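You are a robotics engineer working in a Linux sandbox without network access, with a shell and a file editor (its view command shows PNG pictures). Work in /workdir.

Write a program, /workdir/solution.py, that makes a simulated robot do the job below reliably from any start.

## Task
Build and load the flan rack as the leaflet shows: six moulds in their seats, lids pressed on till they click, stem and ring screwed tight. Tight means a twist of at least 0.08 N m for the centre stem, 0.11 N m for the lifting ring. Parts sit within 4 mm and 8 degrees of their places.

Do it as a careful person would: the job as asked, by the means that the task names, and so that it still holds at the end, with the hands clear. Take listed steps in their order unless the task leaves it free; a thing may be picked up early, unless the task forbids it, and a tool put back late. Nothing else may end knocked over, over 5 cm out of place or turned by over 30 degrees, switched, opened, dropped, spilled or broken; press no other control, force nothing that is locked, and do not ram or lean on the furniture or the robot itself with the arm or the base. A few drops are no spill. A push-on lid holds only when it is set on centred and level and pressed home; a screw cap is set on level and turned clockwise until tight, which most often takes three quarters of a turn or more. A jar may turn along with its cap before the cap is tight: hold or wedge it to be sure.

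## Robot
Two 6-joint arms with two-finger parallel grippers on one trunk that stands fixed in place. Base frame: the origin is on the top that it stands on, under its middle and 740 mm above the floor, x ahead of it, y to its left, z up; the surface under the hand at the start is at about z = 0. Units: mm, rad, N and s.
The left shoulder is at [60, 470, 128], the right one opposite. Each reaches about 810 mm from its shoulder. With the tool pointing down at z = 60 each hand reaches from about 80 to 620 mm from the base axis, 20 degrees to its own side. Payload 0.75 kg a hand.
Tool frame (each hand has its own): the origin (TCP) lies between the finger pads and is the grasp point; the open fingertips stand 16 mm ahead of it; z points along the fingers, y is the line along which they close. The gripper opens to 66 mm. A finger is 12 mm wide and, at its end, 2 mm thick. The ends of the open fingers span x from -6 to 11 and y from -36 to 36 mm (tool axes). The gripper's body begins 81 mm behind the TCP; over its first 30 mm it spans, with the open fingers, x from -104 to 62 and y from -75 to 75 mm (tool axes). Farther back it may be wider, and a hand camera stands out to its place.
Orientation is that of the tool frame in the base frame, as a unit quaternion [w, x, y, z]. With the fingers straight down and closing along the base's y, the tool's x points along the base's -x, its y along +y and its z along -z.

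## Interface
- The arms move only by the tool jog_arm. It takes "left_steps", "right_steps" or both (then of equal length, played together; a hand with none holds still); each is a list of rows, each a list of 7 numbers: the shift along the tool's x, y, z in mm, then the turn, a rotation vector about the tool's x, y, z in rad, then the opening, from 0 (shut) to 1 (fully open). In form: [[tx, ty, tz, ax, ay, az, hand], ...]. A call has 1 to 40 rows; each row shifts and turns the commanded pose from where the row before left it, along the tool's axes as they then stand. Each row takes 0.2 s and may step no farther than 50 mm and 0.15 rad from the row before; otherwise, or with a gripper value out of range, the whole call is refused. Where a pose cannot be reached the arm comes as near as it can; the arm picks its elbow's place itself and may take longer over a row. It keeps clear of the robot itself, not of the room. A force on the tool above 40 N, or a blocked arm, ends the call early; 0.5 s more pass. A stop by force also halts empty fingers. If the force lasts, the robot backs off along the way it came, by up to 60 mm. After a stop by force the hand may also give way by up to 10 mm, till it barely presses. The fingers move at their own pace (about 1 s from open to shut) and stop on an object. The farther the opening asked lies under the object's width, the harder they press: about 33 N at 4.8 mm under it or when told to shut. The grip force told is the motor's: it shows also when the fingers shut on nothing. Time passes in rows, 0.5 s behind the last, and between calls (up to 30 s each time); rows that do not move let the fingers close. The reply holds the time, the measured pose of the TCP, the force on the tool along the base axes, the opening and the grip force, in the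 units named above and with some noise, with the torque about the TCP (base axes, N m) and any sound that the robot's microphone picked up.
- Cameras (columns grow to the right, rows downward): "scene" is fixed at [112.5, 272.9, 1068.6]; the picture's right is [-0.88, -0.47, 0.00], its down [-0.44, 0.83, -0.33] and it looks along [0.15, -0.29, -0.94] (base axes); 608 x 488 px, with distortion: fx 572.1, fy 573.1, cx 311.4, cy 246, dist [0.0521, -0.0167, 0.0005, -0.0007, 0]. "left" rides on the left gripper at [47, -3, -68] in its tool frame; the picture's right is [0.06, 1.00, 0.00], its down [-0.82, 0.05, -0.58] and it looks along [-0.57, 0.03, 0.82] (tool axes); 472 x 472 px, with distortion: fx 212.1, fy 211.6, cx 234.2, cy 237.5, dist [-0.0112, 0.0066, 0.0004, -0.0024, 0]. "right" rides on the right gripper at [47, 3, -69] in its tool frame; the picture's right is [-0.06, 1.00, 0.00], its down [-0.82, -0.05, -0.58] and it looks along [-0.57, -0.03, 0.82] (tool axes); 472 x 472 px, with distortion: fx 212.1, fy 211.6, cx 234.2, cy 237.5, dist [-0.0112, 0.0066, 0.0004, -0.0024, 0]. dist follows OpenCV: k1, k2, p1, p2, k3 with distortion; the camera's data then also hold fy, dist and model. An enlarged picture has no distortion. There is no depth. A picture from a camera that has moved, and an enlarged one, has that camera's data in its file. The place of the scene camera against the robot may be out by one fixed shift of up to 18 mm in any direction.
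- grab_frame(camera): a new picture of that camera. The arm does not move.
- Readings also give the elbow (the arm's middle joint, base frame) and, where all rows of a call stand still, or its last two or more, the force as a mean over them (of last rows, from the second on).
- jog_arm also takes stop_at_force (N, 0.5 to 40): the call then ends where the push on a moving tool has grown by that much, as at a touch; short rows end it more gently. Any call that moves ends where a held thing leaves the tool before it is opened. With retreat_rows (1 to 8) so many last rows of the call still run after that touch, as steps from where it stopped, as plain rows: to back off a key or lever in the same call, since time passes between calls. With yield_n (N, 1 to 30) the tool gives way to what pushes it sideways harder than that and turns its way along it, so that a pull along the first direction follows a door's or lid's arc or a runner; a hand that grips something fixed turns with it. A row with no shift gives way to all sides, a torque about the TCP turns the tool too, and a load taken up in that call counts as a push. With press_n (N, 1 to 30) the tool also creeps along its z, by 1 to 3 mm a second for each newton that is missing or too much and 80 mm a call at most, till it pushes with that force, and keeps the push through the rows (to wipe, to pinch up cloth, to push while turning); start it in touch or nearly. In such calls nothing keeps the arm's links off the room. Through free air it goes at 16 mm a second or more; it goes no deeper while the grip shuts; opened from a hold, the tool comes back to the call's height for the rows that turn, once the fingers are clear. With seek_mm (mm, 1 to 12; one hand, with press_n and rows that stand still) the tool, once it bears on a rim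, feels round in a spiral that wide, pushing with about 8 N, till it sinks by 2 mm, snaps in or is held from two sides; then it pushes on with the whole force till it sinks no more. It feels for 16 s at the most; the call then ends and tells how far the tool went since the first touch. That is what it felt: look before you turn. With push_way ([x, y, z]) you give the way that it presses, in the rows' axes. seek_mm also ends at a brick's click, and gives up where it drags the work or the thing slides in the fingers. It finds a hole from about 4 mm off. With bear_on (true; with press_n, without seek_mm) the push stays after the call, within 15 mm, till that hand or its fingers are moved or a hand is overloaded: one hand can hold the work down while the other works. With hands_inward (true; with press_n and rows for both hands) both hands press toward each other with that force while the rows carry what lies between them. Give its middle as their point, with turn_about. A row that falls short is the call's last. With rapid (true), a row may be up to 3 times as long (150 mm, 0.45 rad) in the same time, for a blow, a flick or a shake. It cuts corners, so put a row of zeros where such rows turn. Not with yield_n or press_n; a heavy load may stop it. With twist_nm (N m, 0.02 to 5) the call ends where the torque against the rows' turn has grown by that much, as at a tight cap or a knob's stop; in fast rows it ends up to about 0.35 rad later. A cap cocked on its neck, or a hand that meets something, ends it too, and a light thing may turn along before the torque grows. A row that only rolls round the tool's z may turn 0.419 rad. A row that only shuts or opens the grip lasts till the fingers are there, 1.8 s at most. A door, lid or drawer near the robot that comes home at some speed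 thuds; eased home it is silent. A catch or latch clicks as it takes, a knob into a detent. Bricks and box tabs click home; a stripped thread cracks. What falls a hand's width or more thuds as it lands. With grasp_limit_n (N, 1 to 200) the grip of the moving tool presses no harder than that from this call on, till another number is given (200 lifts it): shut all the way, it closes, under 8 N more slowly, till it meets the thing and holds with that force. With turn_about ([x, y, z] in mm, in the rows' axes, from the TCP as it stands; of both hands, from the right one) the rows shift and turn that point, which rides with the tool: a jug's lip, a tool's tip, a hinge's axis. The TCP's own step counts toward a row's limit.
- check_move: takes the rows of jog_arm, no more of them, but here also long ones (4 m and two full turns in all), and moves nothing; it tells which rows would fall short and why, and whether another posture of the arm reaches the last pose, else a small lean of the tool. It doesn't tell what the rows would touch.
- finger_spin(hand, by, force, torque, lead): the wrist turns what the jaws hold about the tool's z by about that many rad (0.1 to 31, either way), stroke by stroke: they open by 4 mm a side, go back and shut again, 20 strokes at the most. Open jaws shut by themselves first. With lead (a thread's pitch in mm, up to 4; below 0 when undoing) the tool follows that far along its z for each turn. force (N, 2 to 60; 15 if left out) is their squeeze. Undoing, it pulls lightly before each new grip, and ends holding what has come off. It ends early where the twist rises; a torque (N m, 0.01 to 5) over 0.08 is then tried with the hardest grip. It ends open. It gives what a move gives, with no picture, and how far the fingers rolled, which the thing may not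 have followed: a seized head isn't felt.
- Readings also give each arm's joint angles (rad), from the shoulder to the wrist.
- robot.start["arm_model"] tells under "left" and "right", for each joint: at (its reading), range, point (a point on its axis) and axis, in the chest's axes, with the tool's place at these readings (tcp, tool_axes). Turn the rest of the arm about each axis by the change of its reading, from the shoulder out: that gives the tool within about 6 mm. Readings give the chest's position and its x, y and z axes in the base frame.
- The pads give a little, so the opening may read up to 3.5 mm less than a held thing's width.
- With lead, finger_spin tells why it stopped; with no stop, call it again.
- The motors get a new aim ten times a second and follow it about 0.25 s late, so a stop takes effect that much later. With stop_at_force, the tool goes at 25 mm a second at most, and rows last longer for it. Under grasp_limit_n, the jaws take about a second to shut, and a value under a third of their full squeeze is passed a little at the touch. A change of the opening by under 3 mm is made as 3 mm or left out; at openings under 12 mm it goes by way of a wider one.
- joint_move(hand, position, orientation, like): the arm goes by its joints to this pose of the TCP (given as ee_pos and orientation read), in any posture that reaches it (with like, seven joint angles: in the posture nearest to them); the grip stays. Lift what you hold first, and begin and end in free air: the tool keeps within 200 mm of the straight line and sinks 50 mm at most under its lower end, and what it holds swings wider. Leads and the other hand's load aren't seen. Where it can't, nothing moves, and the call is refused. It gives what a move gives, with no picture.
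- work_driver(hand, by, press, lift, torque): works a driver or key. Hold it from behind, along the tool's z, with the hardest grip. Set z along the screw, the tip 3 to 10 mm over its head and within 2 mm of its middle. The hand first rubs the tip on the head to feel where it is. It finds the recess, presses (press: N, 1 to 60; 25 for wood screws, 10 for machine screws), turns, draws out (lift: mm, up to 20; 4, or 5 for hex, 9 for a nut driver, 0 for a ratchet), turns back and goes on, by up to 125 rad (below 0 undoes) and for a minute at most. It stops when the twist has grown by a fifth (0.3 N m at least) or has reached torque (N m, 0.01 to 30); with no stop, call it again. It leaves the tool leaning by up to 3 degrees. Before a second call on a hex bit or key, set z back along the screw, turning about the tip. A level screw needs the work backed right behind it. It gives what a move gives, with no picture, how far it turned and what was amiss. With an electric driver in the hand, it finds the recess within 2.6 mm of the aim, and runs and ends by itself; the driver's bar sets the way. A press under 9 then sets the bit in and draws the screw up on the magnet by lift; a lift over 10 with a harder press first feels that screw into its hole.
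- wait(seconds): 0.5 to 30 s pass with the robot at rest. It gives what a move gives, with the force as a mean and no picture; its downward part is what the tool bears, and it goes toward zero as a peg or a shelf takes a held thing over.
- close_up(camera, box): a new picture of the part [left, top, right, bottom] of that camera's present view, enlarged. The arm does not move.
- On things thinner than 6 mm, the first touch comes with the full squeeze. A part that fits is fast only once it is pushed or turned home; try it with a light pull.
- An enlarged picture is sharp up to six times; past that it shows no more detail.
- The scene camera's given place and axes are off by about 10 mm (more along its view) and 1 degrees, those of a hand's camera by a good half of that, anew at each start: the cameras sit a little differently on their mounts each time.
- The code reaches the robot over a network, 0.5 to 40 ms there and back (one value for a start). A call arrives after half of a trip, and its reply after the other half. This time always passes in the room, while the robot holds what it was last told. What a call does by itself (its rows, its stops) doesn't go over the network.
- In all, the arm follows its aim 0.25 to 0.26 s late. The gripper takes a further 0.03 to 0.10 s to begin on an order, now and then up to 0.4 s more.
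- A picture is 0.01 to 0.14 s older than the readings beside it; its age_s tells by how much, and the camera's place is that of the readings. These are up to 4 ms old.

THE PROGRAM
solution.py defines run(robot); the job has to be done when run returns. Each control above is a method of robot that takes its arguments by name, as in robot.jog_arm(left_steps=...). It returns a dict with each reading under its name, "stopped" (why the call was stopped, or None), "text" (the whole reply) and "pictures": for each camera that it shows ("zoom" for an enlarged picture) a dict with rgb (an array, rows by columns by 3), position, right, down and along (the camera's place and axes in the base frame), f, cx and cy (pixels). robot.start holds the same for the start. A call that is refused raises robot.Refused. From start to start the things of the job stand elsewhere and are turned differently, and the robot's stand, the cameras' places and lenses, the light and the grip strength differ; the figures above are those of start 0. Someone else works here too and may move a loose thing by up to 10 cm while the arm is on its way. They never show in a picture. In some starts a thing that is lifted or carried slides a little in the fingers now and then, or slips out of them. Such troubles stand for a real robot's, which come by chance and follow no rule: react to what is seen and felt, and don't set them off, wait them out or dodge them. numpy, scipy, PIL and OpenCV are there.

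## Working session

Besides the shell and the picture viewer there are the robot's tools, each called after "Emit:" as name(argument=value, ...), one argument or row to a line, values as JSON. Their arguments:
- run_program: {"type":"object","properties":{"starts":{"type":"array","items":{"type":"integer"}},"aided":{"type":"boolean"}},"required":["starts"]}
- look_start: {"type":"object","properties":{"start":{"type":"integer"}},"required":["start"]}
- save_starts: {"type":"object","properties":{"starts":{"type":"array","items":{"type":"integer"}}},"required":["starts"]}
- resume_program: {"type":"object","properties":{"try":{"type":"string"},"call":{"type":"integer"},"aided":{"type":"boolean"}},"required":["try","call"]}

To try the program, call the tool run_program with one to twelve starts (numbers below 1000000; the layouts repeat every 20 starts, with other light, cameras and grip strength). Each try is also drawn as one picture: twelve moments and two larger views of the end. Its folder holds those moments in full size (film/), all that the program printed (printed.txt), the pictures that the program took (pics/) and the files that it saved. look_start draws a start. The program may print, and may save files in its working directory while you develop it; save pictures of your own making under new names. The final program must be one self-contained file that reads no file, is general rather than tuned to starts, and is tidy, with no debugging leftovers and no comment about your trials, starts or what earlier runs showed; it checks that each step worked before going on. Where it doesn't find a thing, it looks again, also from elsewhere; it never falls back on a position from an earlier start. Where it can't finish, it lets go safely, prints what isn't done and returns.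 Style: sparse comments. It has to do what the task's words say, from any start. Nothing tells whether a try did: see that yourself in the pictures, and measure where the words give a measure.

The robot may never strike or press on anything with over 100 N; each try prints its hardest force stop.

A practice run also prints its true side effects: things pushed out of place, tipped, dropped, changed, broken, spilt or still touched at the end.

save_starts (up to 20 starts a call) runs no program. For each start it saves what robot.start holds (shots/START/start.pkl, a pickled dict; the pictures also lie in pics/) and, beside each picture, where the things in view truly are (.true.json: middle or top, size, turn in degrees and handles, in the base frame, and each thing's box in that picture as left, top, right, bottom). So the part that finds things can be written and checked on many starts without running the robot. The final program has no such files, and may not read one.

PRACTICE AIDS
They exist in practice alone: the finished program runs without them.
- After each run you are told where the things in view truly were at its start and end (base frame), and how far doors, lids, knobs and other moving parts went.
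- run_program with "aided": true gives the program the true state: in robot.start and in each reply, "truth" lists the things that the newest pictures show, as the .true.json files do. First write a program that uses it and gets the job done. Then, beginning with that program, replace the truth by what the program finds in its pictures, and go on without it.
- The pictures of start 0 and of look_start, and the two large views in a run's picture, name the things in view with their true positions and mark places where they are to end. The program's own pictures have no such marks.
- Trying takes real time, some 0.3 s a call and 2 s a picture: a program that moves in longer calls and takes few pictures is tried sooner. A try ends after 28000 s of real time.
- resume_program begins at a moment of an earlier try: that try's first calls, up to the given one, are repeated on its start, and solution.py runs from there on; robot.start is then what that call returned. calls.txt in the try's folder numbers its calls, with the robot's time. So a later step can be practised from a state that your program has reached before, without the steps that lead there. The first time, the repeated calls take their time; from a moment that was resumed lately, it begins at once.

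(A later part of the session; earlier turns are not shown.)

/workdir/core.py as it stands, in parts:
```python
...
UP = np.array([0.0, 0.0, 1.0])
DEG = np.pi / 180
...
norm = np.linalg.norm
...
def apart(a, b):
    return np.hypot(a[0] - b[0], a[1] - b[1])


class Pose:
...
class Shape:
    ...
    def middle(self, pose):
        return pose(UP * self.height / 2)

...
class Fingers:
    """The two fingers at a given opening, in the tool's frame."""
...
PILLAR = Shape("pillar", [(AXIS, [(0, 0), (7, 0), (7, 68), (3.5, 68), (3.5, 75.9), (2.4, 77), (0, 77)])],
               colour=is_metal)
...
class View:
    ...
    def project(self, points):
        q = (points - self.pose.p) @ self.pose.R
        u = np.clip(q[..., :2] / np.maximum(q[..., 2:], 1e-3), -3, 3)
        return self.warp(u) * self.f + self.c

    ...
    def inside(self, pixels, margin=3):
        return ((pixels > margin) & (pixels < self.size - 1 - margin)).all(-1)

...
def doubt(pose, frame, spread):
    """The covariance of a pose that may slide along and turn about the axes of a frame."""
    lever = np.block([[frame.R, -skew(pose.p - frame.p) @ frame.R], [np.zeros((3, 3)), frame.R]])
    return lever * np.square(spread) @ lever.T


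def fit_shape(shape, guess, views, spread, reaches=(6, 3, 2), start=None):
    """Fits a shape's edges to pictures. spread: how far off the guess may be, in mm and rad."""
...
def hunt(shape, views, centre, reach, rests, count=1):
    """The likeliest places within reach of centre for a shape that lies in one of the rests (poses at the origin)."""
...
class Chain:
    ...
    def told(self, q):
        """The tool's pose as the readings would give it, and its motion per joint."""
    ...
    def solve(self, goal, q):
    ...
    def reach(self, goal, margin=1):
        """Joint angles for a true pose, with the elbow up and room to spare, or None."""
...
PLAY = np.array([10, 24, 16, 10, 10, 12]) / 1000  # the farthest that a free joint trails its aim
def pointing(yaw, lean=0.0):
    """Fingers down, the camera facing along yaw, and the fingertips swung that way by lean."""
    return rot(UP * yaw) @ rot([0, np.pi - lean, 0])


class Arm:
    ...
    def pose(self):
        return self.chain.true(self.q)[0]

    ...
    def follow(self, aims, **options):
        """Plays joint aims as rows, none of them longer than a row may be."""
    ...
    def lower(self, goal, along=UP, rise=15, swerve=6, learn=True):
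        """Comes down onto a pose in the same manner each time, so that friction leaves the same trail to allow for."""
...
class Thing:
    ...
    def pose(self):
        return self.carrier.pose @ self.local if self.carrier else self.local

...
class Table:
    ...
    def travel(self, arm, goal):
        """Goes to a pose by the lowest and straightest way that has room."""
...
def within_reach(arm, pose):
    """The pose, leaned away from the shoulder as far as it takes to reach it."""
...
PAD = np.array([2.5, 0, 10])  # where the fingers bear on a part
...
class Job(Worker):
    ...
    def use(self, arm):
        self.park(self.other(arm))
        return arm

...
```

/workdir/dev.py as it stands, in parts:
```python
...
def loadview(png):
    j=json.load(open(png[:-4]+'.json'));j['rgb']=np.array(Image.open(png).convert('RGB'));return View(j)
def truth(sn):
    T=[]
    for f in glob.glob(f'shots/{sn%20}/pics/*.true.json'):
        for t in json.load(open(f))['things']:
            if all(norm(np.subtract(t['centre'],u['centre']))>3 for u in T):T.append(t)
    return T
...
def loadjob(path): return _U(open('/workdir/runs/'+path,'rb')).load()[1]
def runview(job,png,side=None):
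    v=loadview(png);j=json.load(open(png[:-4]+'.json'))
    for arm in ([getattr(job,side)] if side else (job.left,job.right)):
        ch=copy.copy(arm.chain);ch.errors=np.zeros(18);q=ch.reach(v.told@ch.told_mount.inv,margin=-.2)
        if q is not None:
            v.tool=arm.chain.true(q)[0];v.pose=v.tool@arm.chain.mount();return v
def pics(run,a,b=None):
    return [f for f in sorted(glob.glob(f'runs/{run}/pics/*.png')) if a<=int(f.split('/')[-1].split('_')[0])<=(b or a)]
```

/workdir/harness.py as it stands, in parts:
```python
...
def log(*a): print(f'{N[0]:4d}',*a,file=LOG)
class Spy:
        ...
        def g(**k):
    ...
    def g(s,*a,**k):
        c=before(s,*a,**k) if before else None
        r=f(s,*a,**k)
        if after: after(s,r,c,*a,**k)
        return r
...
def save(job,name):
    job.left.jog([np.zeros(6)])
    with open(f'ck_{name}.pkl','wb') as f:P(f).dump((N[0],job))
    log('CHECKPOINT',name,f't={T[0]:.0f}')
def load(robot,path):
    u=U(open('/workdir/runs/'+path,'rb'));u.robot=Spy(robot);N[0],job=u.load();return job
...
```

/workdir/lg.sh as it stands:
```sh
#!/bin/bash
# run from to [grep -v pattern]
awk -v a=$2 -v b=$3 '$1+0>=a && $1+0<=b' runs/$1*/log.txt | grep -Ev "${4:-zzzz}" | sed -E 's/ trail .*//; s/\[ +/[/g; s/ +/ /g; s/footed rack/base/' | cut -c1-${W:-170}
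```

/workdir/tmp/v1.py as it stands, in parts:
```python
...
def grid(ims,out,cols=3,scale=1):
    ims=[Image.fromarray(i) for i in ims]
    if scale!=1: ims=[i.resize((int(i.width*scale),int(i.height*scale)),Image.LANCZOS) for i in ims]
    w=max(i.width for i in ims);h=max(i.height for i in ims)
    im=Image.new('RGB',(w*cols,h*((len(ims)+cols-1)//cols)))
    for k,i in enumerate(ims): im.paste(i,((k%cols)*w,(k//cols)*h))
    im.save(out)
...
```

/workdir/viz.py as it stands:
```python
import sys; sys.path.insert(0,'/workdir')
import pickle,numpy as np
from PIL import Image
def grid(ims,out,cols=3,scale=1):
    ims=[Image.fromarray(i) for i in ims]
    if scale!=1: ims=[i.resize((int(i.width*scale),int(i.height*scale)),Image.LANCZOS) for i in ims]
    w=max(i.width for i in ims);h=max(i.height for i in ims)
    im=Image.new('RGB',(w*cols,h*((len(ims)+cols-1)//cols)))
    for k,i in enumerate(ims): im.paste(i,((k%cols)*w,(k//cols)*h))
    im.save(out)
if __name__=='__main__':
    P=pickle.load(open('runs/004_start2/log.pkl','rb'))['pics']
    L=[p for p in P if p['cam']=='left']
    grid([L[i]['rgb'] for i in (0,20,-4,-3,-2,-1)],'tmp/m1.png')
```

```bash
cd /workdir; sed -n '/survey/,/^ *[0-9]* [ct]/p' runs/019_start0/log.txt | grep '^      ' | tr -s ' ' | tr '\n' ';'; echo; for s in 1 5; do grep -E 'CHECK|seated' runs/019_start$s/log.txt | sed -E 's/([0-9]\.[0-9])[0-9]+/\1/; s/ +/ /g; s/CHECKPOINT//' | tr '\n' ';'; echo; done; grep -hE '^      pillar' runs/019_start[15]/log.txt;  ./lg.sh 019_start1 255 290 'held|refit base'; ./lg.sh 019_start1 345 400 'held|refit base'
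```

```text
 mould [467.0 373.2 7.8] t0.4 y-0 ; mould [468.6 284.9 7.7] t0.5 y0 ; mould [371.9 371.6 7.7] t0.5 y-0 ; mould [373.0 282.9 7.2] t0.9 y0 ; mould [261.8 271.4 7.0] t0.7 y-0 ; mould [277.1 370.4 7.2] t0.5 y-0 ; pillar [374.5 196.2 7.8] t0.2 y-0 ; pillar [284.1 194.7 6.8] t0.2 y-0 ; pillar [464.6 197.6 7.9] t0.2 y0; upper rack [305.7 56.6 13.7] t0.8 y58 ; lid [ 304.1 -372.5 8.7] t0.6 y-0 ; lid [ 404.9 -456.6 9.4] t4.2 y-0 ; lid [ 520.8 -364.8 8.4] t0.6 y0 ; lid [ 535.5 -460.1 8.1] t0.6 y-0 ; lid [ 309.7 -461.7 8.6] t0.7 y-0 ; lid [ 383.2 -324.6 8.8] t1.3 y0 ; stem [ 502.8 -279.8 6.1] t1.8 y0 ; sleeve [ 377.0 -259.7 10.5] t0.2 y-0 ; ring [ 241.7 -277.7 20.3] t101.8 y89;
 72  prepare t=96; 90  centre t=123; 114 seated stem [-0.2 -0.1 -1.2] 0.1; 183  stem t=305; 205 seated mould [ 0.5 -0.6 0.6] 0.2; 206  mould0 t=344; 227 seated mould [-0.2 -0.7 0.6] 0.1; 228  mould1 t=381; 250 seated mould [ 0.3 -1.3 0.8] 0.3; 251  mould2 t=427; 283 seated lid [-3.5 3.7 4.4] 4.2; 284  lid0 t=480; 315 seated lid [-0.1 1.5 2.3] 0.6; 316  lid1 t=524; 347 seated lid [-0.2 1.5 3.2] 0.5; 348  lid2 t=567; 370 seated pillar [0.3 0.2 0.6] 0.3; 371  pillar0 t=599; 392 seated pillar [-0.1 0.2 0.2] 0.0; 393  pillar1 t=631;
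 72  prepare t=97; 90  centre t=122; 113 seated stem [-0.2 0.1 -0.3] 0.1; 191  stem t=314; 213 seated mould [-0.7 -0.6 0.9] 0.3; 214  mould0 t=353; 236 seated mould [0.9 0.5 1.1] 0.3; 237  mould1 t=392; 259 seated mould [-0.3 0.9 0.9] 0.6; 260  mould2 t=436; 292 seated lid [-0.6 0.2 1.9] 0.2; 293  lid0 t=490; 322 seated lid [ 0.8 0.9 -1.4] 0.7; 323  lid1 t=531; 354 seated lid [ 0.1 -0.1 1.8] 0.8; 355  lid2 t=574; 377 seated pillar [ 1.0 -0.1 -1.0] 0.8; 378  pillar0 t=608; 399 seated pillar [-1.0 0.1 -1.7] 0.2; 400  pillar1 t=641;
      pillar [400.1 215.7  11.0] t0.4 y-0 
      pillar [311.3 218.8   8.7] t0.3 y0 
      pillar [571.8 175.5   0.8] t1.9 y-0
      pillar [415.8 280.5   7.5] t0.4 y-0 
      pillar [325.9 283.0   1.9] t1.1 y0
 255 lower right [237.9 -332.4 57.7] miss [-0.9 2.6 -1.4] [0.3 0.7 -1.1]
 256 refit lid True 0.54/233 [235.1 -332.1 9.2] t0.3 y0 moved [-0.2 0.2 -0.6] [-0.0 0.0 0.0]
 257 lower right [237.7 -332.1 35.2] miss [-0.4 0.6 0.7] [0.1 0.0 -0.2]
 260 lift right [0.0 0.0 30.0] miss [0.6 1.9 1.4]
 262 travel right [184.6 39.8 105.1] t179.3 y110 miss [6.9 0.6 3.3] room 11 t=456
 263 refit base True 0.34/228 [205.7 -2.3 0.4] t0.8 y58 moved [-0.2 0.7 -0.6] [-0.7 -0.6 0.6]
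 264 lower right [183.0 41.4 90.8] miss [7.5 0.3 -1.8] [-0.8 -0.9 -0.4]
 265 refit base True 0.35/235 [205.9 -3.0 0.7] t0.6 y58 moved [0.2 -0.7 0.3] [0.1 0.1 -0.5]
 266 lower right [183.9 40.8 87.2] miss [0.6 1.3 -4.1] [-0.4 -0.1 0.0]
 267 refit base True 0.36/254 [205.9 -3.2 0.8] t0.6 y58 moved [0.0 -0.2 0.1] [0.0 0.1 -0.0]
 268 lower right [184.2 40.6 76.3] miss [0.5 2.8 11.2] [1.3 -0.3 0.1]
 270 press [-0.3, 1.7, 1.5] [185.2 43.9 86.3]
 271 press [0.5, 3.4, 1.8] [185.4 44.0 84.0]
 272 press [1.6, 9.6, 7.8] [185.6 44.6 82.0]
 273 press [2.4, 6.5, 8.2] [185.6 45.1 81.2]
 274 press [0.9, 2.9, 7.4] [185.9 45.5 80.8]
 275 press [0.3, 2.1, 10.0] [186.0 46.0 80.4]
 276 press [0.5, 5.7, 14.0] [186.0 46.3 80.2]
 277 press [0.2, 4.9, 15.2] [186.2 46.6 80.4]
 278 press [0.0, 3.2, 17.4] [186.3 47.1 80.4]
 279 press [0.2, 1.3, 17.9] [186.1 47.6 80.3]
 282 lift right [-0.5 -0.6 30.0] miss [1.8 1.0 -2.5]
 283 refit base True 0.38/252 [205.9 -3.0 0.8] t0.2 y58 moved [-0.0 0.2 -0.1] [0.3 0.2 0.1]
 283 refit lid True 0.36/179 [183.5 43.9 55.5] t4.0 y88 moved [-3.1 -3.7 -0.2] [0.8 -0.2 -0.0]
 283 seated lid [-3.5 3.7 4.4] 4.260172233978247
 284 CHECKPOINT lid0 t=480
 285 travel right [331.7 -340.2 79.3] t179.0 y150 miss [2.2 3.9 4.7] room 30 t=486
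 286 refit lid True 0.56/250 [329.5 -342.3 10.2] t0.1 y-0 moved [-0.5 0.1 1.8] [1.0 0.2 -0.0]
 287 lower right [331.3 -340.5 58.2] miss [-0.3 3.5 8.2] [1.6 -1.5 0.0]
 288 refit lid True 0.56/246 [329.5 -342.2 9.7] t0.1 y-0 moved [-0.0 0.1 -0.4] [-0.0 0.0 -0.0]
 289 lower right [331.3 -340.4 35.7] miss [-0.0 0.9 2.0] [0.3 -0.3 0.1]
 290 lower right [331.3 -340.4 35.7] miss [0.5 0.2 -1.7] [0.1 -0.0 0.0]
 346 lift right [-0.3 -0.8 30.0] miss [0.1 -1.6 -8.7]
 347 refit base True 0.34/207 [206.2 -2.4 0.7] t0.2 y58 moved [-0.3 0.2 0.1] [0.1 0.1 -0.1]
 347 refit lid True 0.55/184 [253.2 -4.7 54.5] t0.3 y-2 moved [-3.9 -4.3 2.6] [-1.7 0.9 0.0]
 347 seated lid [-0.2 1.5 3.2] 0.5590100996657837
 348 CHECKPOINT lid2 t=567
 349 travel right [240.0 -340.0 215.0] t180.0 y0 miss [0.8 1.1 0.0] room 30 t=571
 350 travel left [313.4 218.0 120.7] t179.7 y57 miss [-1.5 0.7 2.0] room 22 t=574
 351 refit pillar True 0.61/171 [310.8 218.6 8.2] t0.3 y0 moved [-0.5 -0.2 -0.5] [0.1 0.1 0.0]
 352 lower left [313.0 217.6 97.2] miss [-1.1 -1.4 2.4] [-0.7 -0.1 -0.0]
 353 refit pillar True 0.63/168 [310.7 218.2 8.5] t0.3 y0 moved [-0.2 -0.3 0.3] [-0.0 0.0 0.0]
 354 lower left [312.9 217.3 75.5] miss [0.6 0.3 0.0] [-0.3 -0.1 -0.0]
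 357 lift left [0.0 0.0 30.0] miss [-2.0 1.4 3.6]
 359 travel left [245.9 56.1 119.4] t179.4 y-177 miss [-0.0 3.5 3.7] room 26 t=586
 360 refit base True 0.49/179 [205.5 -3.0 0.5] t0.4 y58 moved [-0.6 -0.6 -0.2] [0.1 0.2 -0.0]
 361 lower left [245.5 55.2 106.6] miss [1.2 -1.0 -1.0] [0.7 -0.5 -0.1]
 362 refit base True 0.46/143 [205.7 -3.1 0.7] t0.4 y58 moved [0.2 -0.2 0.3] [-0.2 0.0 0.0]
 363 lower left [245.6 55.3 102.8] miss [-0.1 0.2 -4.0] [0.2 0.3 0.1]
 364 refit base True 0.45/118 [205.6 -3.4 0.5] t0.5 y58 moved [-0.2 -0.2 -0.2] [-0.2 0.0 -0.1]
 365 lower left [245.5 55.3 91.4] miss [0.2 0.9 2.3] [-0.4 -0.1 0.1]
 369 lift left [-0.2 0.0 30.0] miss [0.4 1.5 3.2]
 370 refit base True 0.48/142 [205.8 -3.4 0.3] t0.6 y58 moved [0.2 -0.0 -0.2] [0.4 0.1 0.2]
 370 refit pillar True 0.41/126 [242.7 55.3 16.8] t0.2 y28 moved [-0.4 -0.2 -0.5] [0.4 0.1 -0.0]
 370 seated pillar [0.3 0.2 0.6] 0.36983967311693844
 371 CHECKPOINT pillar0 t=599
 372 travel left [401.5 217.1 123.0] t179.6 y41 miss [-2.3 1.3 0.9] room 21 t=603
 373 refit pillar True 0.57/171 [400.8 215.2 8.4] t0.3 y-0 moved [0.8 -0.5 -2.6] [0.1 0.2 0.0]
 374 lower left [402.5 216.6 97.4] miss [-0.8 -1.6 2.9] [-1.1 0.2 0.3]
 375 refit pillar True 0.52/168 [400.7 215.1 9.0] t0.4 y-0 moved [-0.1 -0.1 0.6] [0.0 -0.0 -0.0]
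 376 lower left [402.4 216.4 76.0] miss [0.0 -0.1 1.5] [0.1 -0.1 -0.1]
 379 lift left [0.0 0.0 30.0] miss [-0.8 -1.3 2.5]
 381 travel left [139.1 -1.4 121.0] t179.0 y47 miss [1.2 -1.9 6.7] room 21 t=618
 382 refit base True 0.55/269 [206.1 -3.5 1.3] t0.1 y58 moved [0.3 -0.1 1.0] [-0.1 -0.5 -0.0]
 383 lower left [138.5 -1.1 108.3] miss [1.8 1.3 -5.7] [0.6 -0.7 0.2]
 384 refit base True 0.53/243 [206.1 -3.8 1.4] t0.1 y58 moved [0.1 -0.3 0.1] [0.0 -0.1 0.0]
 385 lower left [138.4 -1.5 104.3] miss [1.0 -0.6 1.6] [0.2 -0.3 0.0]
 386 refit base True 0.55/246 [205.8 -3.7 1.4] t0.1 y58 moved [-0.3 0.1 -0.1] [0.0 0.0 -0.0]
 387 lower left [138.1 -1.3 93.2] miss [0.4 0.5 0.4] [0.0 0.1 -0.0]
 391 lift left [0.0 0.1 30.0] miss [0.2 1.4 1.2]
 392 refit base True 0.52/354 [206.0 -3.6 0.9] t0.3 y58 moved [0.2 0.1 -0.5] [-0.0 0.3 0.0]
 392 refit pillar True 0.66/169 [136.9 -0.9 17.3] t0.2 y-47 moved [-0.4 0.3 -0.5] [0.1 0.0 -0.0]
 392 seated pillar [-0.1 0.2 0.2] 0.05727133155178244
 393 CHECKPOINT pillar1 t=631
 394 travel left [571.1 178.5 113.0] t158.6 y-52 miss [0.0 1.1 7.6] room 24 t=638
 395 refit pillar False 0.09/168 [570.7 174.3 0.9] t1.7 y-0 moved [-1.1 -1.3 0.1] [0.2 -0.2 0.0]
 395 Traceback (most recent call last):
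```

```bash
cd /workdir; W=220 ./lg.sh 019_start1 300 315 'held|refit|lift'; W=220 ./lg.sh 019_start5 276 292 'held|refit|lift';W=220 ./lg.sh 019_start5 308 322 'held|refit|lift'; grep -ih 'click\|sound\|heard' runs/019_start[15]/log.txt | cut -c1-250; cat > tmp/s4.py <<'E'
from dev import *
r='019_start5';job=loadjob(r+'/ck_prepare.pkl');F=[f for f in pics(r,0,50) if 'zoom' in f];print(F)
grid([loadview(f).rgb.astype(np.uint8) for f in F[:8]],'tmp/m1.png',4,.8)
E
python3 -m tmp.s4
```

```text
 301 lower right [182.4 -39.9 75.0] miss [0.2 -0.1 2.5] [0.0 -0.1 -0.2]
 303 press [0.1, 1.3, 9.7] [182.9 -39.4 77.3]
 304 press [-0.5, 1.6, 15.1] [183.3 -38.6 77.3]
 305 press [-1.1, -0.9, 17.2] [183.4 -38.1 77.2]
 306 > jog_arm {} [194.4, -36.2, 74.9] [-0.7, -3.3, 19.1] [-0.28, 0.09, -0.04] 12.6 heard: snap
 306 press [-0.7, -3.3, 19.1] [183.1 -38.2 76.2]
 307 press [-1.3, -2.9, 21.6] [182.9 -38.0 76.0]
 308 press [-2.0, -3.8, 26.0] [182.8 -37.9 76.0]
 309 press [-2.6, -7.0, 28.7] [182.8 -37.9 75.9]
 310 press [-1.7, -6.2, 32.8] [182.8 -37.9 75.8]
 311 press [-2.5, -7.7, 36.1] [182.8 -37.9 75.8]
 315 seated lid [-0.1 1.5 2.3] 0.6820095611042782
 277 lower right [192.4 42.6 77.7] miss [0.6 -0.1 2.5] [0.1 -0.0 0.1]
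 279 press [1.9, 6.0, 7.5] [193.0 42.8 80.2]
 280 press [1.5, 5.8, 8.8] [193.0 42.8 80.1]
 281 press [1.2, 4.7, 11.4] [193.2 43.2 79.7]
 282 press [0.8, 2.3, 12.5] [193.3 43.7 79.6]
 283 press [0.5, 4.0, 14.8] [193.3 44.2 79.7]
 284 > jog_arm {} [181.6, 41.1, 79.5] [-0.5, -0.3, 14.9] [-0.24, 0.07, 0.03] 12.6 heard: snap
 284 press [-0.5, -0.3, 14.9] [193.3 44.1 78.8]
 285 press [-1.1, -1.6, 17.9] [193.4 44.4 78.8]
 286 press [-2.2, -1.9, 20.2] [193.4 44.9 78.7]
 287 press [-2.0, -3.8, 23.9] [193.4 45.0 78.6]
 288 press [-2.1, -3.1, 24.6] [193.5 45.9 78.5]
 292 seated lid [-0.6 0.2 1.9] 0.21342664328910982
 309 lower right [193.0 -37.6 76.4] miss [0.9 0.2 2.1] [0.5 0.2 -0.2]
 311 press [0.3, 2.1, 11.4] [194.1 -37.0 78.2]
 312 press [-0.4, 0.3, 14.8] [194.2 -36.6 78.0]
 313 press [-1.8, -1.1, 16.6] [194.2 -36.5 77.9]
 314 press [-0.4, -2.7, 20.9] [194.3 -36.1 77.7]
 315 > jog_arm {} [182.3, -38.5, 78.1] [-2.6, -5.3, 23.1] [-0.38, 0.02, -0.08] 12.6 heard: snap
 315 press [-2.6, -5.3, 23.1] [194.6 -35.4 77.1]
 316 press [-1.5, -4.8, 25.6] [194.7 -34.6 76.7]
 317 press [-2.9, -4.4, 28.6] [194.7 -34.7 76.7]
 318 press [-3.2, -7.7, 36.2] [194.6 -34.5 76.6]
 322 seated lid [0.8 0.9 -1.4] 0.7233270916775215
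 306   > jog_arm {} [194.4, -36.2, 74.9] [-0.7, -3.3, 19.1] [-0.28, 0.09, -0.04] 12.6 heard: snap
 284   > jog_arm {} [181.6, 41.1, 79.5] [-0.5, -0.3, 14.9] [-0.24, 0.07, 0.03] 12.6 heard: snap
 315   > jog_arm {} [182.3, -38.5, 78.1] [-2.6, -5.3, 23.1] [-0.38, 0.02, -0.08] 12.6 heard: snap
 345   > jog_arm {} [254.2, -1.4, 76.7] [-1.0, -3.6, 19.7] [-0.35, -0.09, 0.0] 12.6 heard: snap
['runs/019_start5/pics/031_zoom.png', 'runs/019_start5/pics/032_zoom.png', 'runs/019_start5/pics/034_zoom.png', 'runs/019_start5/pics/035_zoom.png', 'runs/019_start5/pics/037_zoom.png', 'runs/019_start5/pics/038_zoom.png', 'runs/019_start5/pics/041_zoom.png', 'runs/019_start5/pics/042_zoom.png']
```

View /workdir/tmp/m1.png

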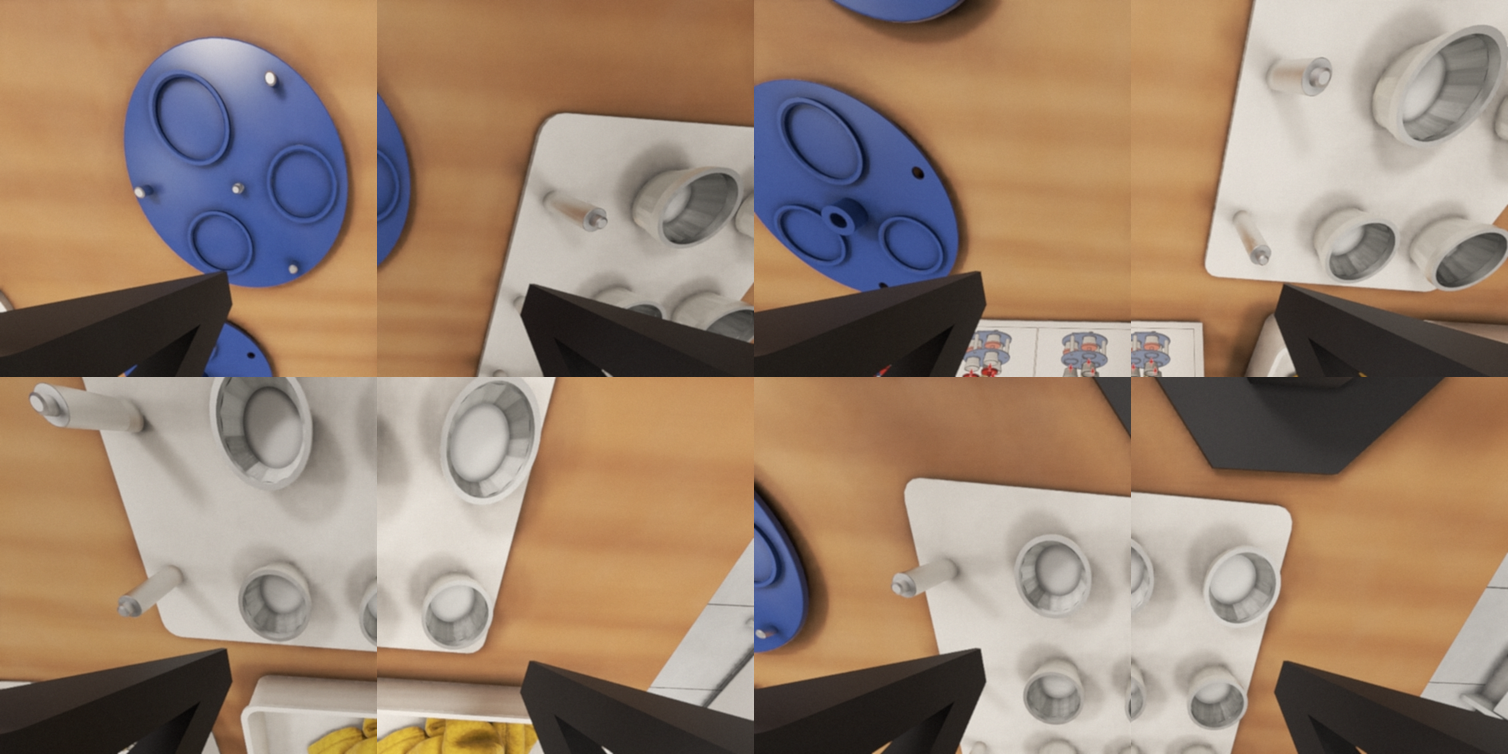

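```bash
cd /workdir; cat > solution.py <<'E'
import sys; sys.path.insert(0,'/workdir')
from harness import *
D=[]
def lowerv(arm,goal,rise,back,heights):
    q=arm.chain.reach(goal,margin=0);top=arm.chain.solve(goal+rise*UP,q)
    s=np.sign(q-top);s[[0,3,5]]=np.where(np.abs(q-top)[[0,3,5]]>.01,s[[0,3,5]],1)
    if abs(q[2]-top[2])<.002:s[2]=1
    aims=[top+arm.trail-s*back*PLAY]*2+[arm.chain.solve(goal+h*UP,q)+arm.trail-s*back*PLAY*w for h,w in heights]
    arm.follow(aims);arm.trail=arm.aim-arm.q
    return s,q-top
@guarded
def run(robot):
    job=load(robot,'019_start5/ck_mould2.pkl');arm=job.use(job.right);g=np.random.default_rng(0)
    J=Arm.jog
    def jog(s,*a,**k):
        r=J(s,*a,**k);D.append((s.aim.copy(),s.q.copy(),r[s.side+'_ft_force'],r[s.side+'_wrist_torque']));return r
    Arm.jog=jog
    for p,yaw,lean in (((180,-150,110),110,0),((150,-120,130),0,12),((260,-110,150),60,12),((200,-30,190),170,10),((330,-380,90),200,0)):
        G=within_reach(arm,Pose(p,pointing(yaw*DEG,lean*DEG)))
        for v in range(4):
            job.travel(arm,G+[30,-30,40]);job.travel(arm,G+22*UP);M=[];arm.trail=np.zeros(6)
            for k in range(6):
                goal=G+[*g.normal(0,.7,2),(8,4,-6)[k%3]]
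                if v==0:arm.lower(goal,rise=24)
                if v==1:s=lowerv(arm,goal,14,2,[(10,.5),(7,0),(5,0),(3,0),(1.5,0),(0,0),(0,0)])
                if v==2:s=lowerv(arm,goal,22,2,[(17,.5),(13,0),(9,0),(6,0),(3,0),(1.5,0),(0,0),(0,0)])
                if v==3:s=lowerv(arm,goal,14,3,[(12,.66),(10,.33),(8,0),(6,0),(4,0),(2,0),(0,0),(0,0),(0,0),(0,0)])
                M.append(arm.pose(PAD+[0,0,25])-goal(PAD+[0,0,25]))
            M=np.array(M);log('RES',v,'first',M[0],'xy',norm(M[1:,:2],axis=1),'z',M[1:,2],'trail',arm.trail*1000,(s[1]*1000 if v==3 else ''))
    pickle.dump((arm.chain,D),open('d.pkl','wb'))
E
```

```text
(no output)
```

Emit:
resume_program(
  try="019_start5",
  call=260,
)

```text
start 5: the program ran to its end; ended at 762 s after 129 calls; force stops 0; side effects: none; picture: runs/020_start5/film.png
truly, at the start (base frame, mm): footed flan rack middle [225.0, 83.0, 15.0], turned -177.0 degrees; pillar middle [230.0, 277.0, 47.0], turned -92.0 degrees; pillar middle [320.0, 275.0, 47.0], turned -92.0 degrees; pillar middle [410.0, 272.0, 47.0], turned -92.0 degrees; upper flan rack middle [415.0, 7.0, 20.0], turned -93.0 degrees; flan mould middle [230.0, 452.0, 28.0], turned -92.0 degrees; flan mould middle [227.0, 364.0, 28.0], turned -92.0 degrees; flan mould middle [325.0, 450.0, 28.0], turned -92.0 degrees; flan mould middle [322.0, 362.0, 28.0], turned -92.0 degrees; flan mould middle [420.0, 447.0, 28.0], turned -92.0 degrees; flan mould middle [417.0, 359.0, 28.0], turned -92.0 degrees; stem sleeve middle [299.0, -191.0, 25.0], turned -117.0 degrees; mould lid middle [230.0, -278.0, 19.0], turned -86.0 degrees; mould lid middle [235.0, -368.0, 19.0], turned -86.0 degrees; mould lid middle [324.0, -272.0, 19.0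], turned -86.0 degrees; mould lid middle [401.0, -360.0, 19.0], turned -87.0 degrees
truly, at the end (base frame, mm): footed flan rack middle [206.0, -5.0, 15.0], turned -151.0 degrees; pillar middle [244.0, 226.0, 11.0], turned 179.0 degrees; pillar middle [320.0, 275.0, 47.0], turned -92.0 degrees; pillar middle [410.0, 272.0, 47.0], turned -92.0 degrees; upper flan rack middle [415.0, 7.0, 20.0], turned -93.0 degrees; flan mould middle [230.0, 452.0, 28.0], turned -92.0 degrees; flan mould middle [183.0, 35.0, 36.0], turned -136.0 degrees; flan mould middle [325.0, 450.0, 28.0], turned -92.0 degrees; flan mould middle [182.0, -44.0, 36.0], turned -31.0 degrees; flan mould middle [420.0, 447.0, 28.0], turned -92.0 degrees; flan mould middle [251.0, -6.0, 36.0], turned -2.0 degrees; mould lid middle [324.0, -272.0, 19.0], turned -86.0 degrees; mould lid middle [401.0, -360.0, 19.0], turned -87.0 degrees; mould lid middle [434.0, -252.0, 19.0], turned 61.0 degrees; mould lid middle [486.0, -374.0, 15.0], turned -7.0 degrees; centre stem middle [206.0, -5.0, 85.0], turned -55.0 degrees
l(arm,G+[30,-30,40]);job.travel(arm,G+22*UP);M=[];arm.trail=np.zeros(6)
    ~~~~~~~~~~^^^^^^^^^^^^^^^^^^^
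  File "/workdir/harness.py", line 37, in g
    r=f(s,*a,**k)
  File "/workdir/core.py", line 969, in travel
    arm.move(best)
    ~~~~~~~~^^^^^^
  File "/workdir/core.py", line 793, in move
    raise Trouble(f"the {self.side} arm can't get there")
core.Trouble: the right arm can't get there
```

```bash
cd /workdir; grep -E 'RES|Error|Trouble' runs/020_start5/log.txt | sed -E 's/ +/ /g'; cat > tmp/k1.py <<'E'
from dev import *
ch,D=pickle.load(open('runs/020_start5/d.pkl','rb'))
E=np.array([a-q for a,q,_,_ in D]);Tq=[]
for a,q,f,t in D:
    M=ch.told(q)[1];Tq.append(M[:3].T@np.array(f)/1000+M[3:].T@np.array(t))
Tq=np.array(Tq)
for j in range(6):
    A=np.c_[Tq[:,j],np.ones(len(E))];x=np.linalg.lstsq(A,E[:,j]*1000,rcond=None)[0];print(j,'mrad/Nm, bias',x,'res',np.std(A@x-E[:,j]*1000).round(1),'range',np.percentile(E[:,j]*1000,[3,50,97]))
E
python3 -m tmp.k1
```

```text
 269 RES 0 first [0.2 4.9 4.9] xy [0.7 0.4 1.3 1.2 1.0] z [ 0.3 -0.1 -0.3 0.2 -0.2] trail [-4.2 -3.3 20.4 2.1 -2.8 -2.0] 
 277 RES 1 first [5.0 4.2 4.7] xy [0.3 0.5 1.0 1.0 0.8] z [-0.1 0.0 -1.0 -0.7 0.7] trail [ 2.7 -2.5 16.3 6.9 2.3 1.7] 
 285 RES 2 first [5.1 5.4 3.5] xy [0.7 0.8 0.3 0.7 1.8] z [-0.6 0.4 0.1 0.5 0.4] trail [ 5.4 -7.5 24.6 6.4 -0.8 2.7] 
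 293 RES 3 first [4.2 5.2 4.2] xy [0.3 2.0 2.6 1.0 1.4] z [-0.9 -0.9 0.2 0.0 0.7] trail [ 5.5 -8.5 22.6 5.4 -1.6 9.6] [ -0.0 17.9 28.9 -0.0 -46.9 0.0]
 301 RES 0 first [0.5 6.5 2.2] xy [0.5 0.8 0.5 1.2 0.3] z [-0.1 -0.3 1.5 -1.0 0.5] trail [ -0.8 -12.4 23.0 4.4 -1.9 5.8] 
 309 RES 1 first [4.8 5.7 5.5] xy [0.4 0.5 0.5 1.3 0.9] z [ 0.3 0.7 -0.8 0.4 -0.7] trail [ 7.7 -2.3 20.7 5.1 1.3 10.7] 
 317 RES 2 first [3.9 6.4 5.7] xy [1.6 0.1 0.9 1.4 1.4] z [ 0.1 -0.3 0.1 0.3 -0.6] trail [ 8.9 -3.2 20.9 7.3 1.8 7.1] 
 325 RES 3 first [5.9 6.8 5.6] xy [0.2 0.4 1.2 1.2 0.5] z [-0.9 0.6 0.9 0.7 -0.9] trail [10.7 -3.3 23.6 4.9 1.5 12.0] [ -0.0 15.0 30.9 -3.6 -44.8 10.7]
 333 RES 0 first [1.6 7.3 6.2] xy [0.4 1.4 2.1 0.8 2.5] z [ 1.1 2.3 -0.6 1.1 2.8] trail [-2.2 -8.4 24.0 -2.7 -5.3 -3.9] 
 341 RES 1 first [5.1 4.2 5.5] xy [1.6 2.1 1.1 1.6 2.1] z [ 0.1 -0.4 0.2 0.2 0.3] trail [ 9.8 -6.8 25.7 -1.0 -3.6 12.3] 
 349 RES 2 first [4.4 3.7 5.1] xy [1.4 0.8 1.1 1.9 1.7] z [-0.1 0.1 -0.2 -0.2 0.4] trail [ 8.0 -4.1 19.9 -0.7 -2.4 3.1] 
 357 RES 3 first [5.1 2.9 4.9] xy [0.3 0.6 1.3 1.8 1.2] z [-0.2 -0.2 -0.5 1.3 0.5] trail [ 5.7 -5.4 24.0 4.0 -5.5 6.3] [ -0.0 11.7 33.8 -0.3 -45.5 0.6]
 365 RES 0 first [ 2.3 5.4 -1.6] xy [1.4 1.0 1.1 0.0 0.8] z [-4.1 0.5 0.5 1.7 1.8] trail [ 1.1 -29.4 24.0 1.5 -8.7 -7.0] 
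 373 RES 1 first [ 4.9 4.1 -3.4] xy [2.0 1.0 1.0 0.6 0.7] z [-1.9 0.8 -1.5 0.6 11.3] trail [ 9.2 -0.5 21.4 2.9 -1.2 2.7] 
 381 RES 2 first [ 5.9 4.3 -4.4] xy [1.5 0.7 0.6 0.4 0.3] z [-0.9 1.2 -1.2 -0.2 -0.9] trail [ 8.8 -24.8 17.5 4.9 0.0 -3.1] 
 389 RES 3 first [ 7.0 3.8 -5.5] xy [1.0 1.5 0.3 0.5 0.4] z [-0.4 -1.3 0.9 -1.1 11.6] trail [ 8.6 -2.6 20.2 7.6 0.3 8.9] [ -0.0 0.1 46.6 -0.2 -46.0 -7.9]
 raise Trouble(f"the {self.side} arm can't get there")
core.Trouble: the right arm can't get thereTraceback (most recent call last):
  File "<frozen runpy>", line 203, in _run_module_as_main
  File "<frozen runpy>", line 88, in _run_code
  File "/workdir/tmp/k1.py", line 2, in <module>
    ch,D=pickle.load(open('runs/020_start5/d.pkl','rb'))
                     ~~~~^^^^^^^^^^^^^^^^^^^^^^^^^^^^^^
FileNotFoundError: [Errno 2] No such file or directory: 'runs/020_start5/d.pkl'
```

```bash
cd /workdir; cat > tmp/s5.py <<'E'
from dev import *
import core
def sv(r,ck='ck_prepare.pkl'):
    job=loadjob(r+'/'+ck);F=[f for f in pics(r,0,90) if 'zoom' in f]
    V={'left':[runview(job,f,'left') for f in F[:8]],'right':[runview(job,f,'right') for f in F[8:18]]}
    for vs in V.values():
        for v in vs:v.blockers=[(Fingers(66),v.tool)]
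    T=truth(int(r.split('start')[1]));off=job.base.pose.p-[t for t in T if t['name'].startswith('footed')][0]['centre'];off[2]=0
    for t in T:t['p']=t['centre']+off
    return job,V,T
if __name__=='__main__':
  for r in('019_start5','019_start1'):
    job,V,T=sv(r);P=[t['p'] for t in T if t['name']=='pillar']
    H=hunt(PILLAR,V['left'],(300,290),(280,260),[Pose(),Pose(8*UP)],25)
    for k,h in enumerate(H):
        d=min(apart(h.p,p) for p in P);f=fit_shape(PILLAR,h,V['left'],doubt(h,Pose(PILLAR.middle(h)),[3,3,3,.03,.03,.15]),(7,4,2))
        if k<8 or d<25:print(k,h.p,round(d),round(f.score,2),f.count,f.pose.p)
    print(P)
    for p in P:
        g=Pose([p[0],p[1],8]);print([ (lambda f:(f.pose.p[:2].round(1).tolist(),round(f.score,2),f.count))(fit_shape(PILLAR,g,[v],[6,6,.3,.002,.002,.01],(20,10,5,3))) for v in V['left'] if v.inside(v.project(g.p+40*UP))])
E
python3 -m tmp.s5
```

```text
0 [417. 281.   8.] 4 0.49 186 [415.83 280.44   7.48]
1 [563. 277.   0.] 144 0.21 27 [562.62 277.94  -0.1 ]
2 [227. 167.   8.] 116 0.09 206 [228.25 167.58   7.93]
3 [555.  75.   0.] 244 0.0 0 [555.  75.   0.]
4 [327. 285.   0.] 5 0.39 183 [325.96 282.94   2.62]
5 [189. 351.   0.] 85 0.19 164 [188.51 350.16  -0.18]
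6 [547.  79.   8.] 236 0.0 0 [547.  79.   8.]
7 [235. 283.   8.] 4 0.47 169 [235.88 283.14   8.29]
24 [341. 291.   8.] 16 0.1 179 [339.44 292.51   6.99]
[array([238.99, 282.64,  47.  ]), array([328.99, 280.64,  47.  ]), array([418.99, 277.64,  47.  ])]
[([236.4, 283.9], np.float64(0.46), 85), ([236.1, 283.5], np.float64(0.48), 84)]
[([329.0, 280.6], 0.0, 0), ([326.1, 281.8], np.float64(0.47), 94), ([326.0, 282.0], np.float64(0.54), 87), ([329.0, 280.6], 0.0, 0)]
[([416.3, 280.5], np.float64(0.57), 88), ([415.7, 280.9], np.float64(0.45), 83)]
0 [311. 219.   8.] 5 0.5 271 [311.34 218.79   8.67]
1 [401. 215.   8.] 7 0.54 242 [400.09 215.67  11.01]
2 [557. 483.   0.] 308 0.13 29 [556.76 484.64   0.19]
3 [577. 271.   8.] 188 0.34 17 [576.82 270.11   7.61]
4 [417. 419.   8.] 200 0.3 272 [416.38 420.75   8.58]
5 [571. 177.   0.] 180 0.7 24 [571.84 175.5    0.88]
6 [221. 221.   8.] 5 0.41 174 [220.   222.06   6.04]
7 [571. 385.   0.] 240 0.09 27 [570.71 384.99  -0.24]
[array([216.21, 220.83,  47.  ]), array([306.21, 220.83,  47.  ]), array([396.21, 219.83,  47.  ])]
[([221.5, 221.3], np.float64(0.54), 95), ([219.7, 222.8], np.float64(0.64), 81)]
[([311.8, 218.0], np.float64(0.64), 88), ([303.1, 220.8], np.float64(0.5), 20), ([305.8, 224.2], np.float64(0.29), 66), ([309.3, 219.5], np.float64(0.59), 17)]
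[([401.1, 215.6], np.float64(0.59), 95), ([401.0, 215.5], np.float64(0.58), 95), ([399.4, 216.7], np.float64(0.59), 38)]
```

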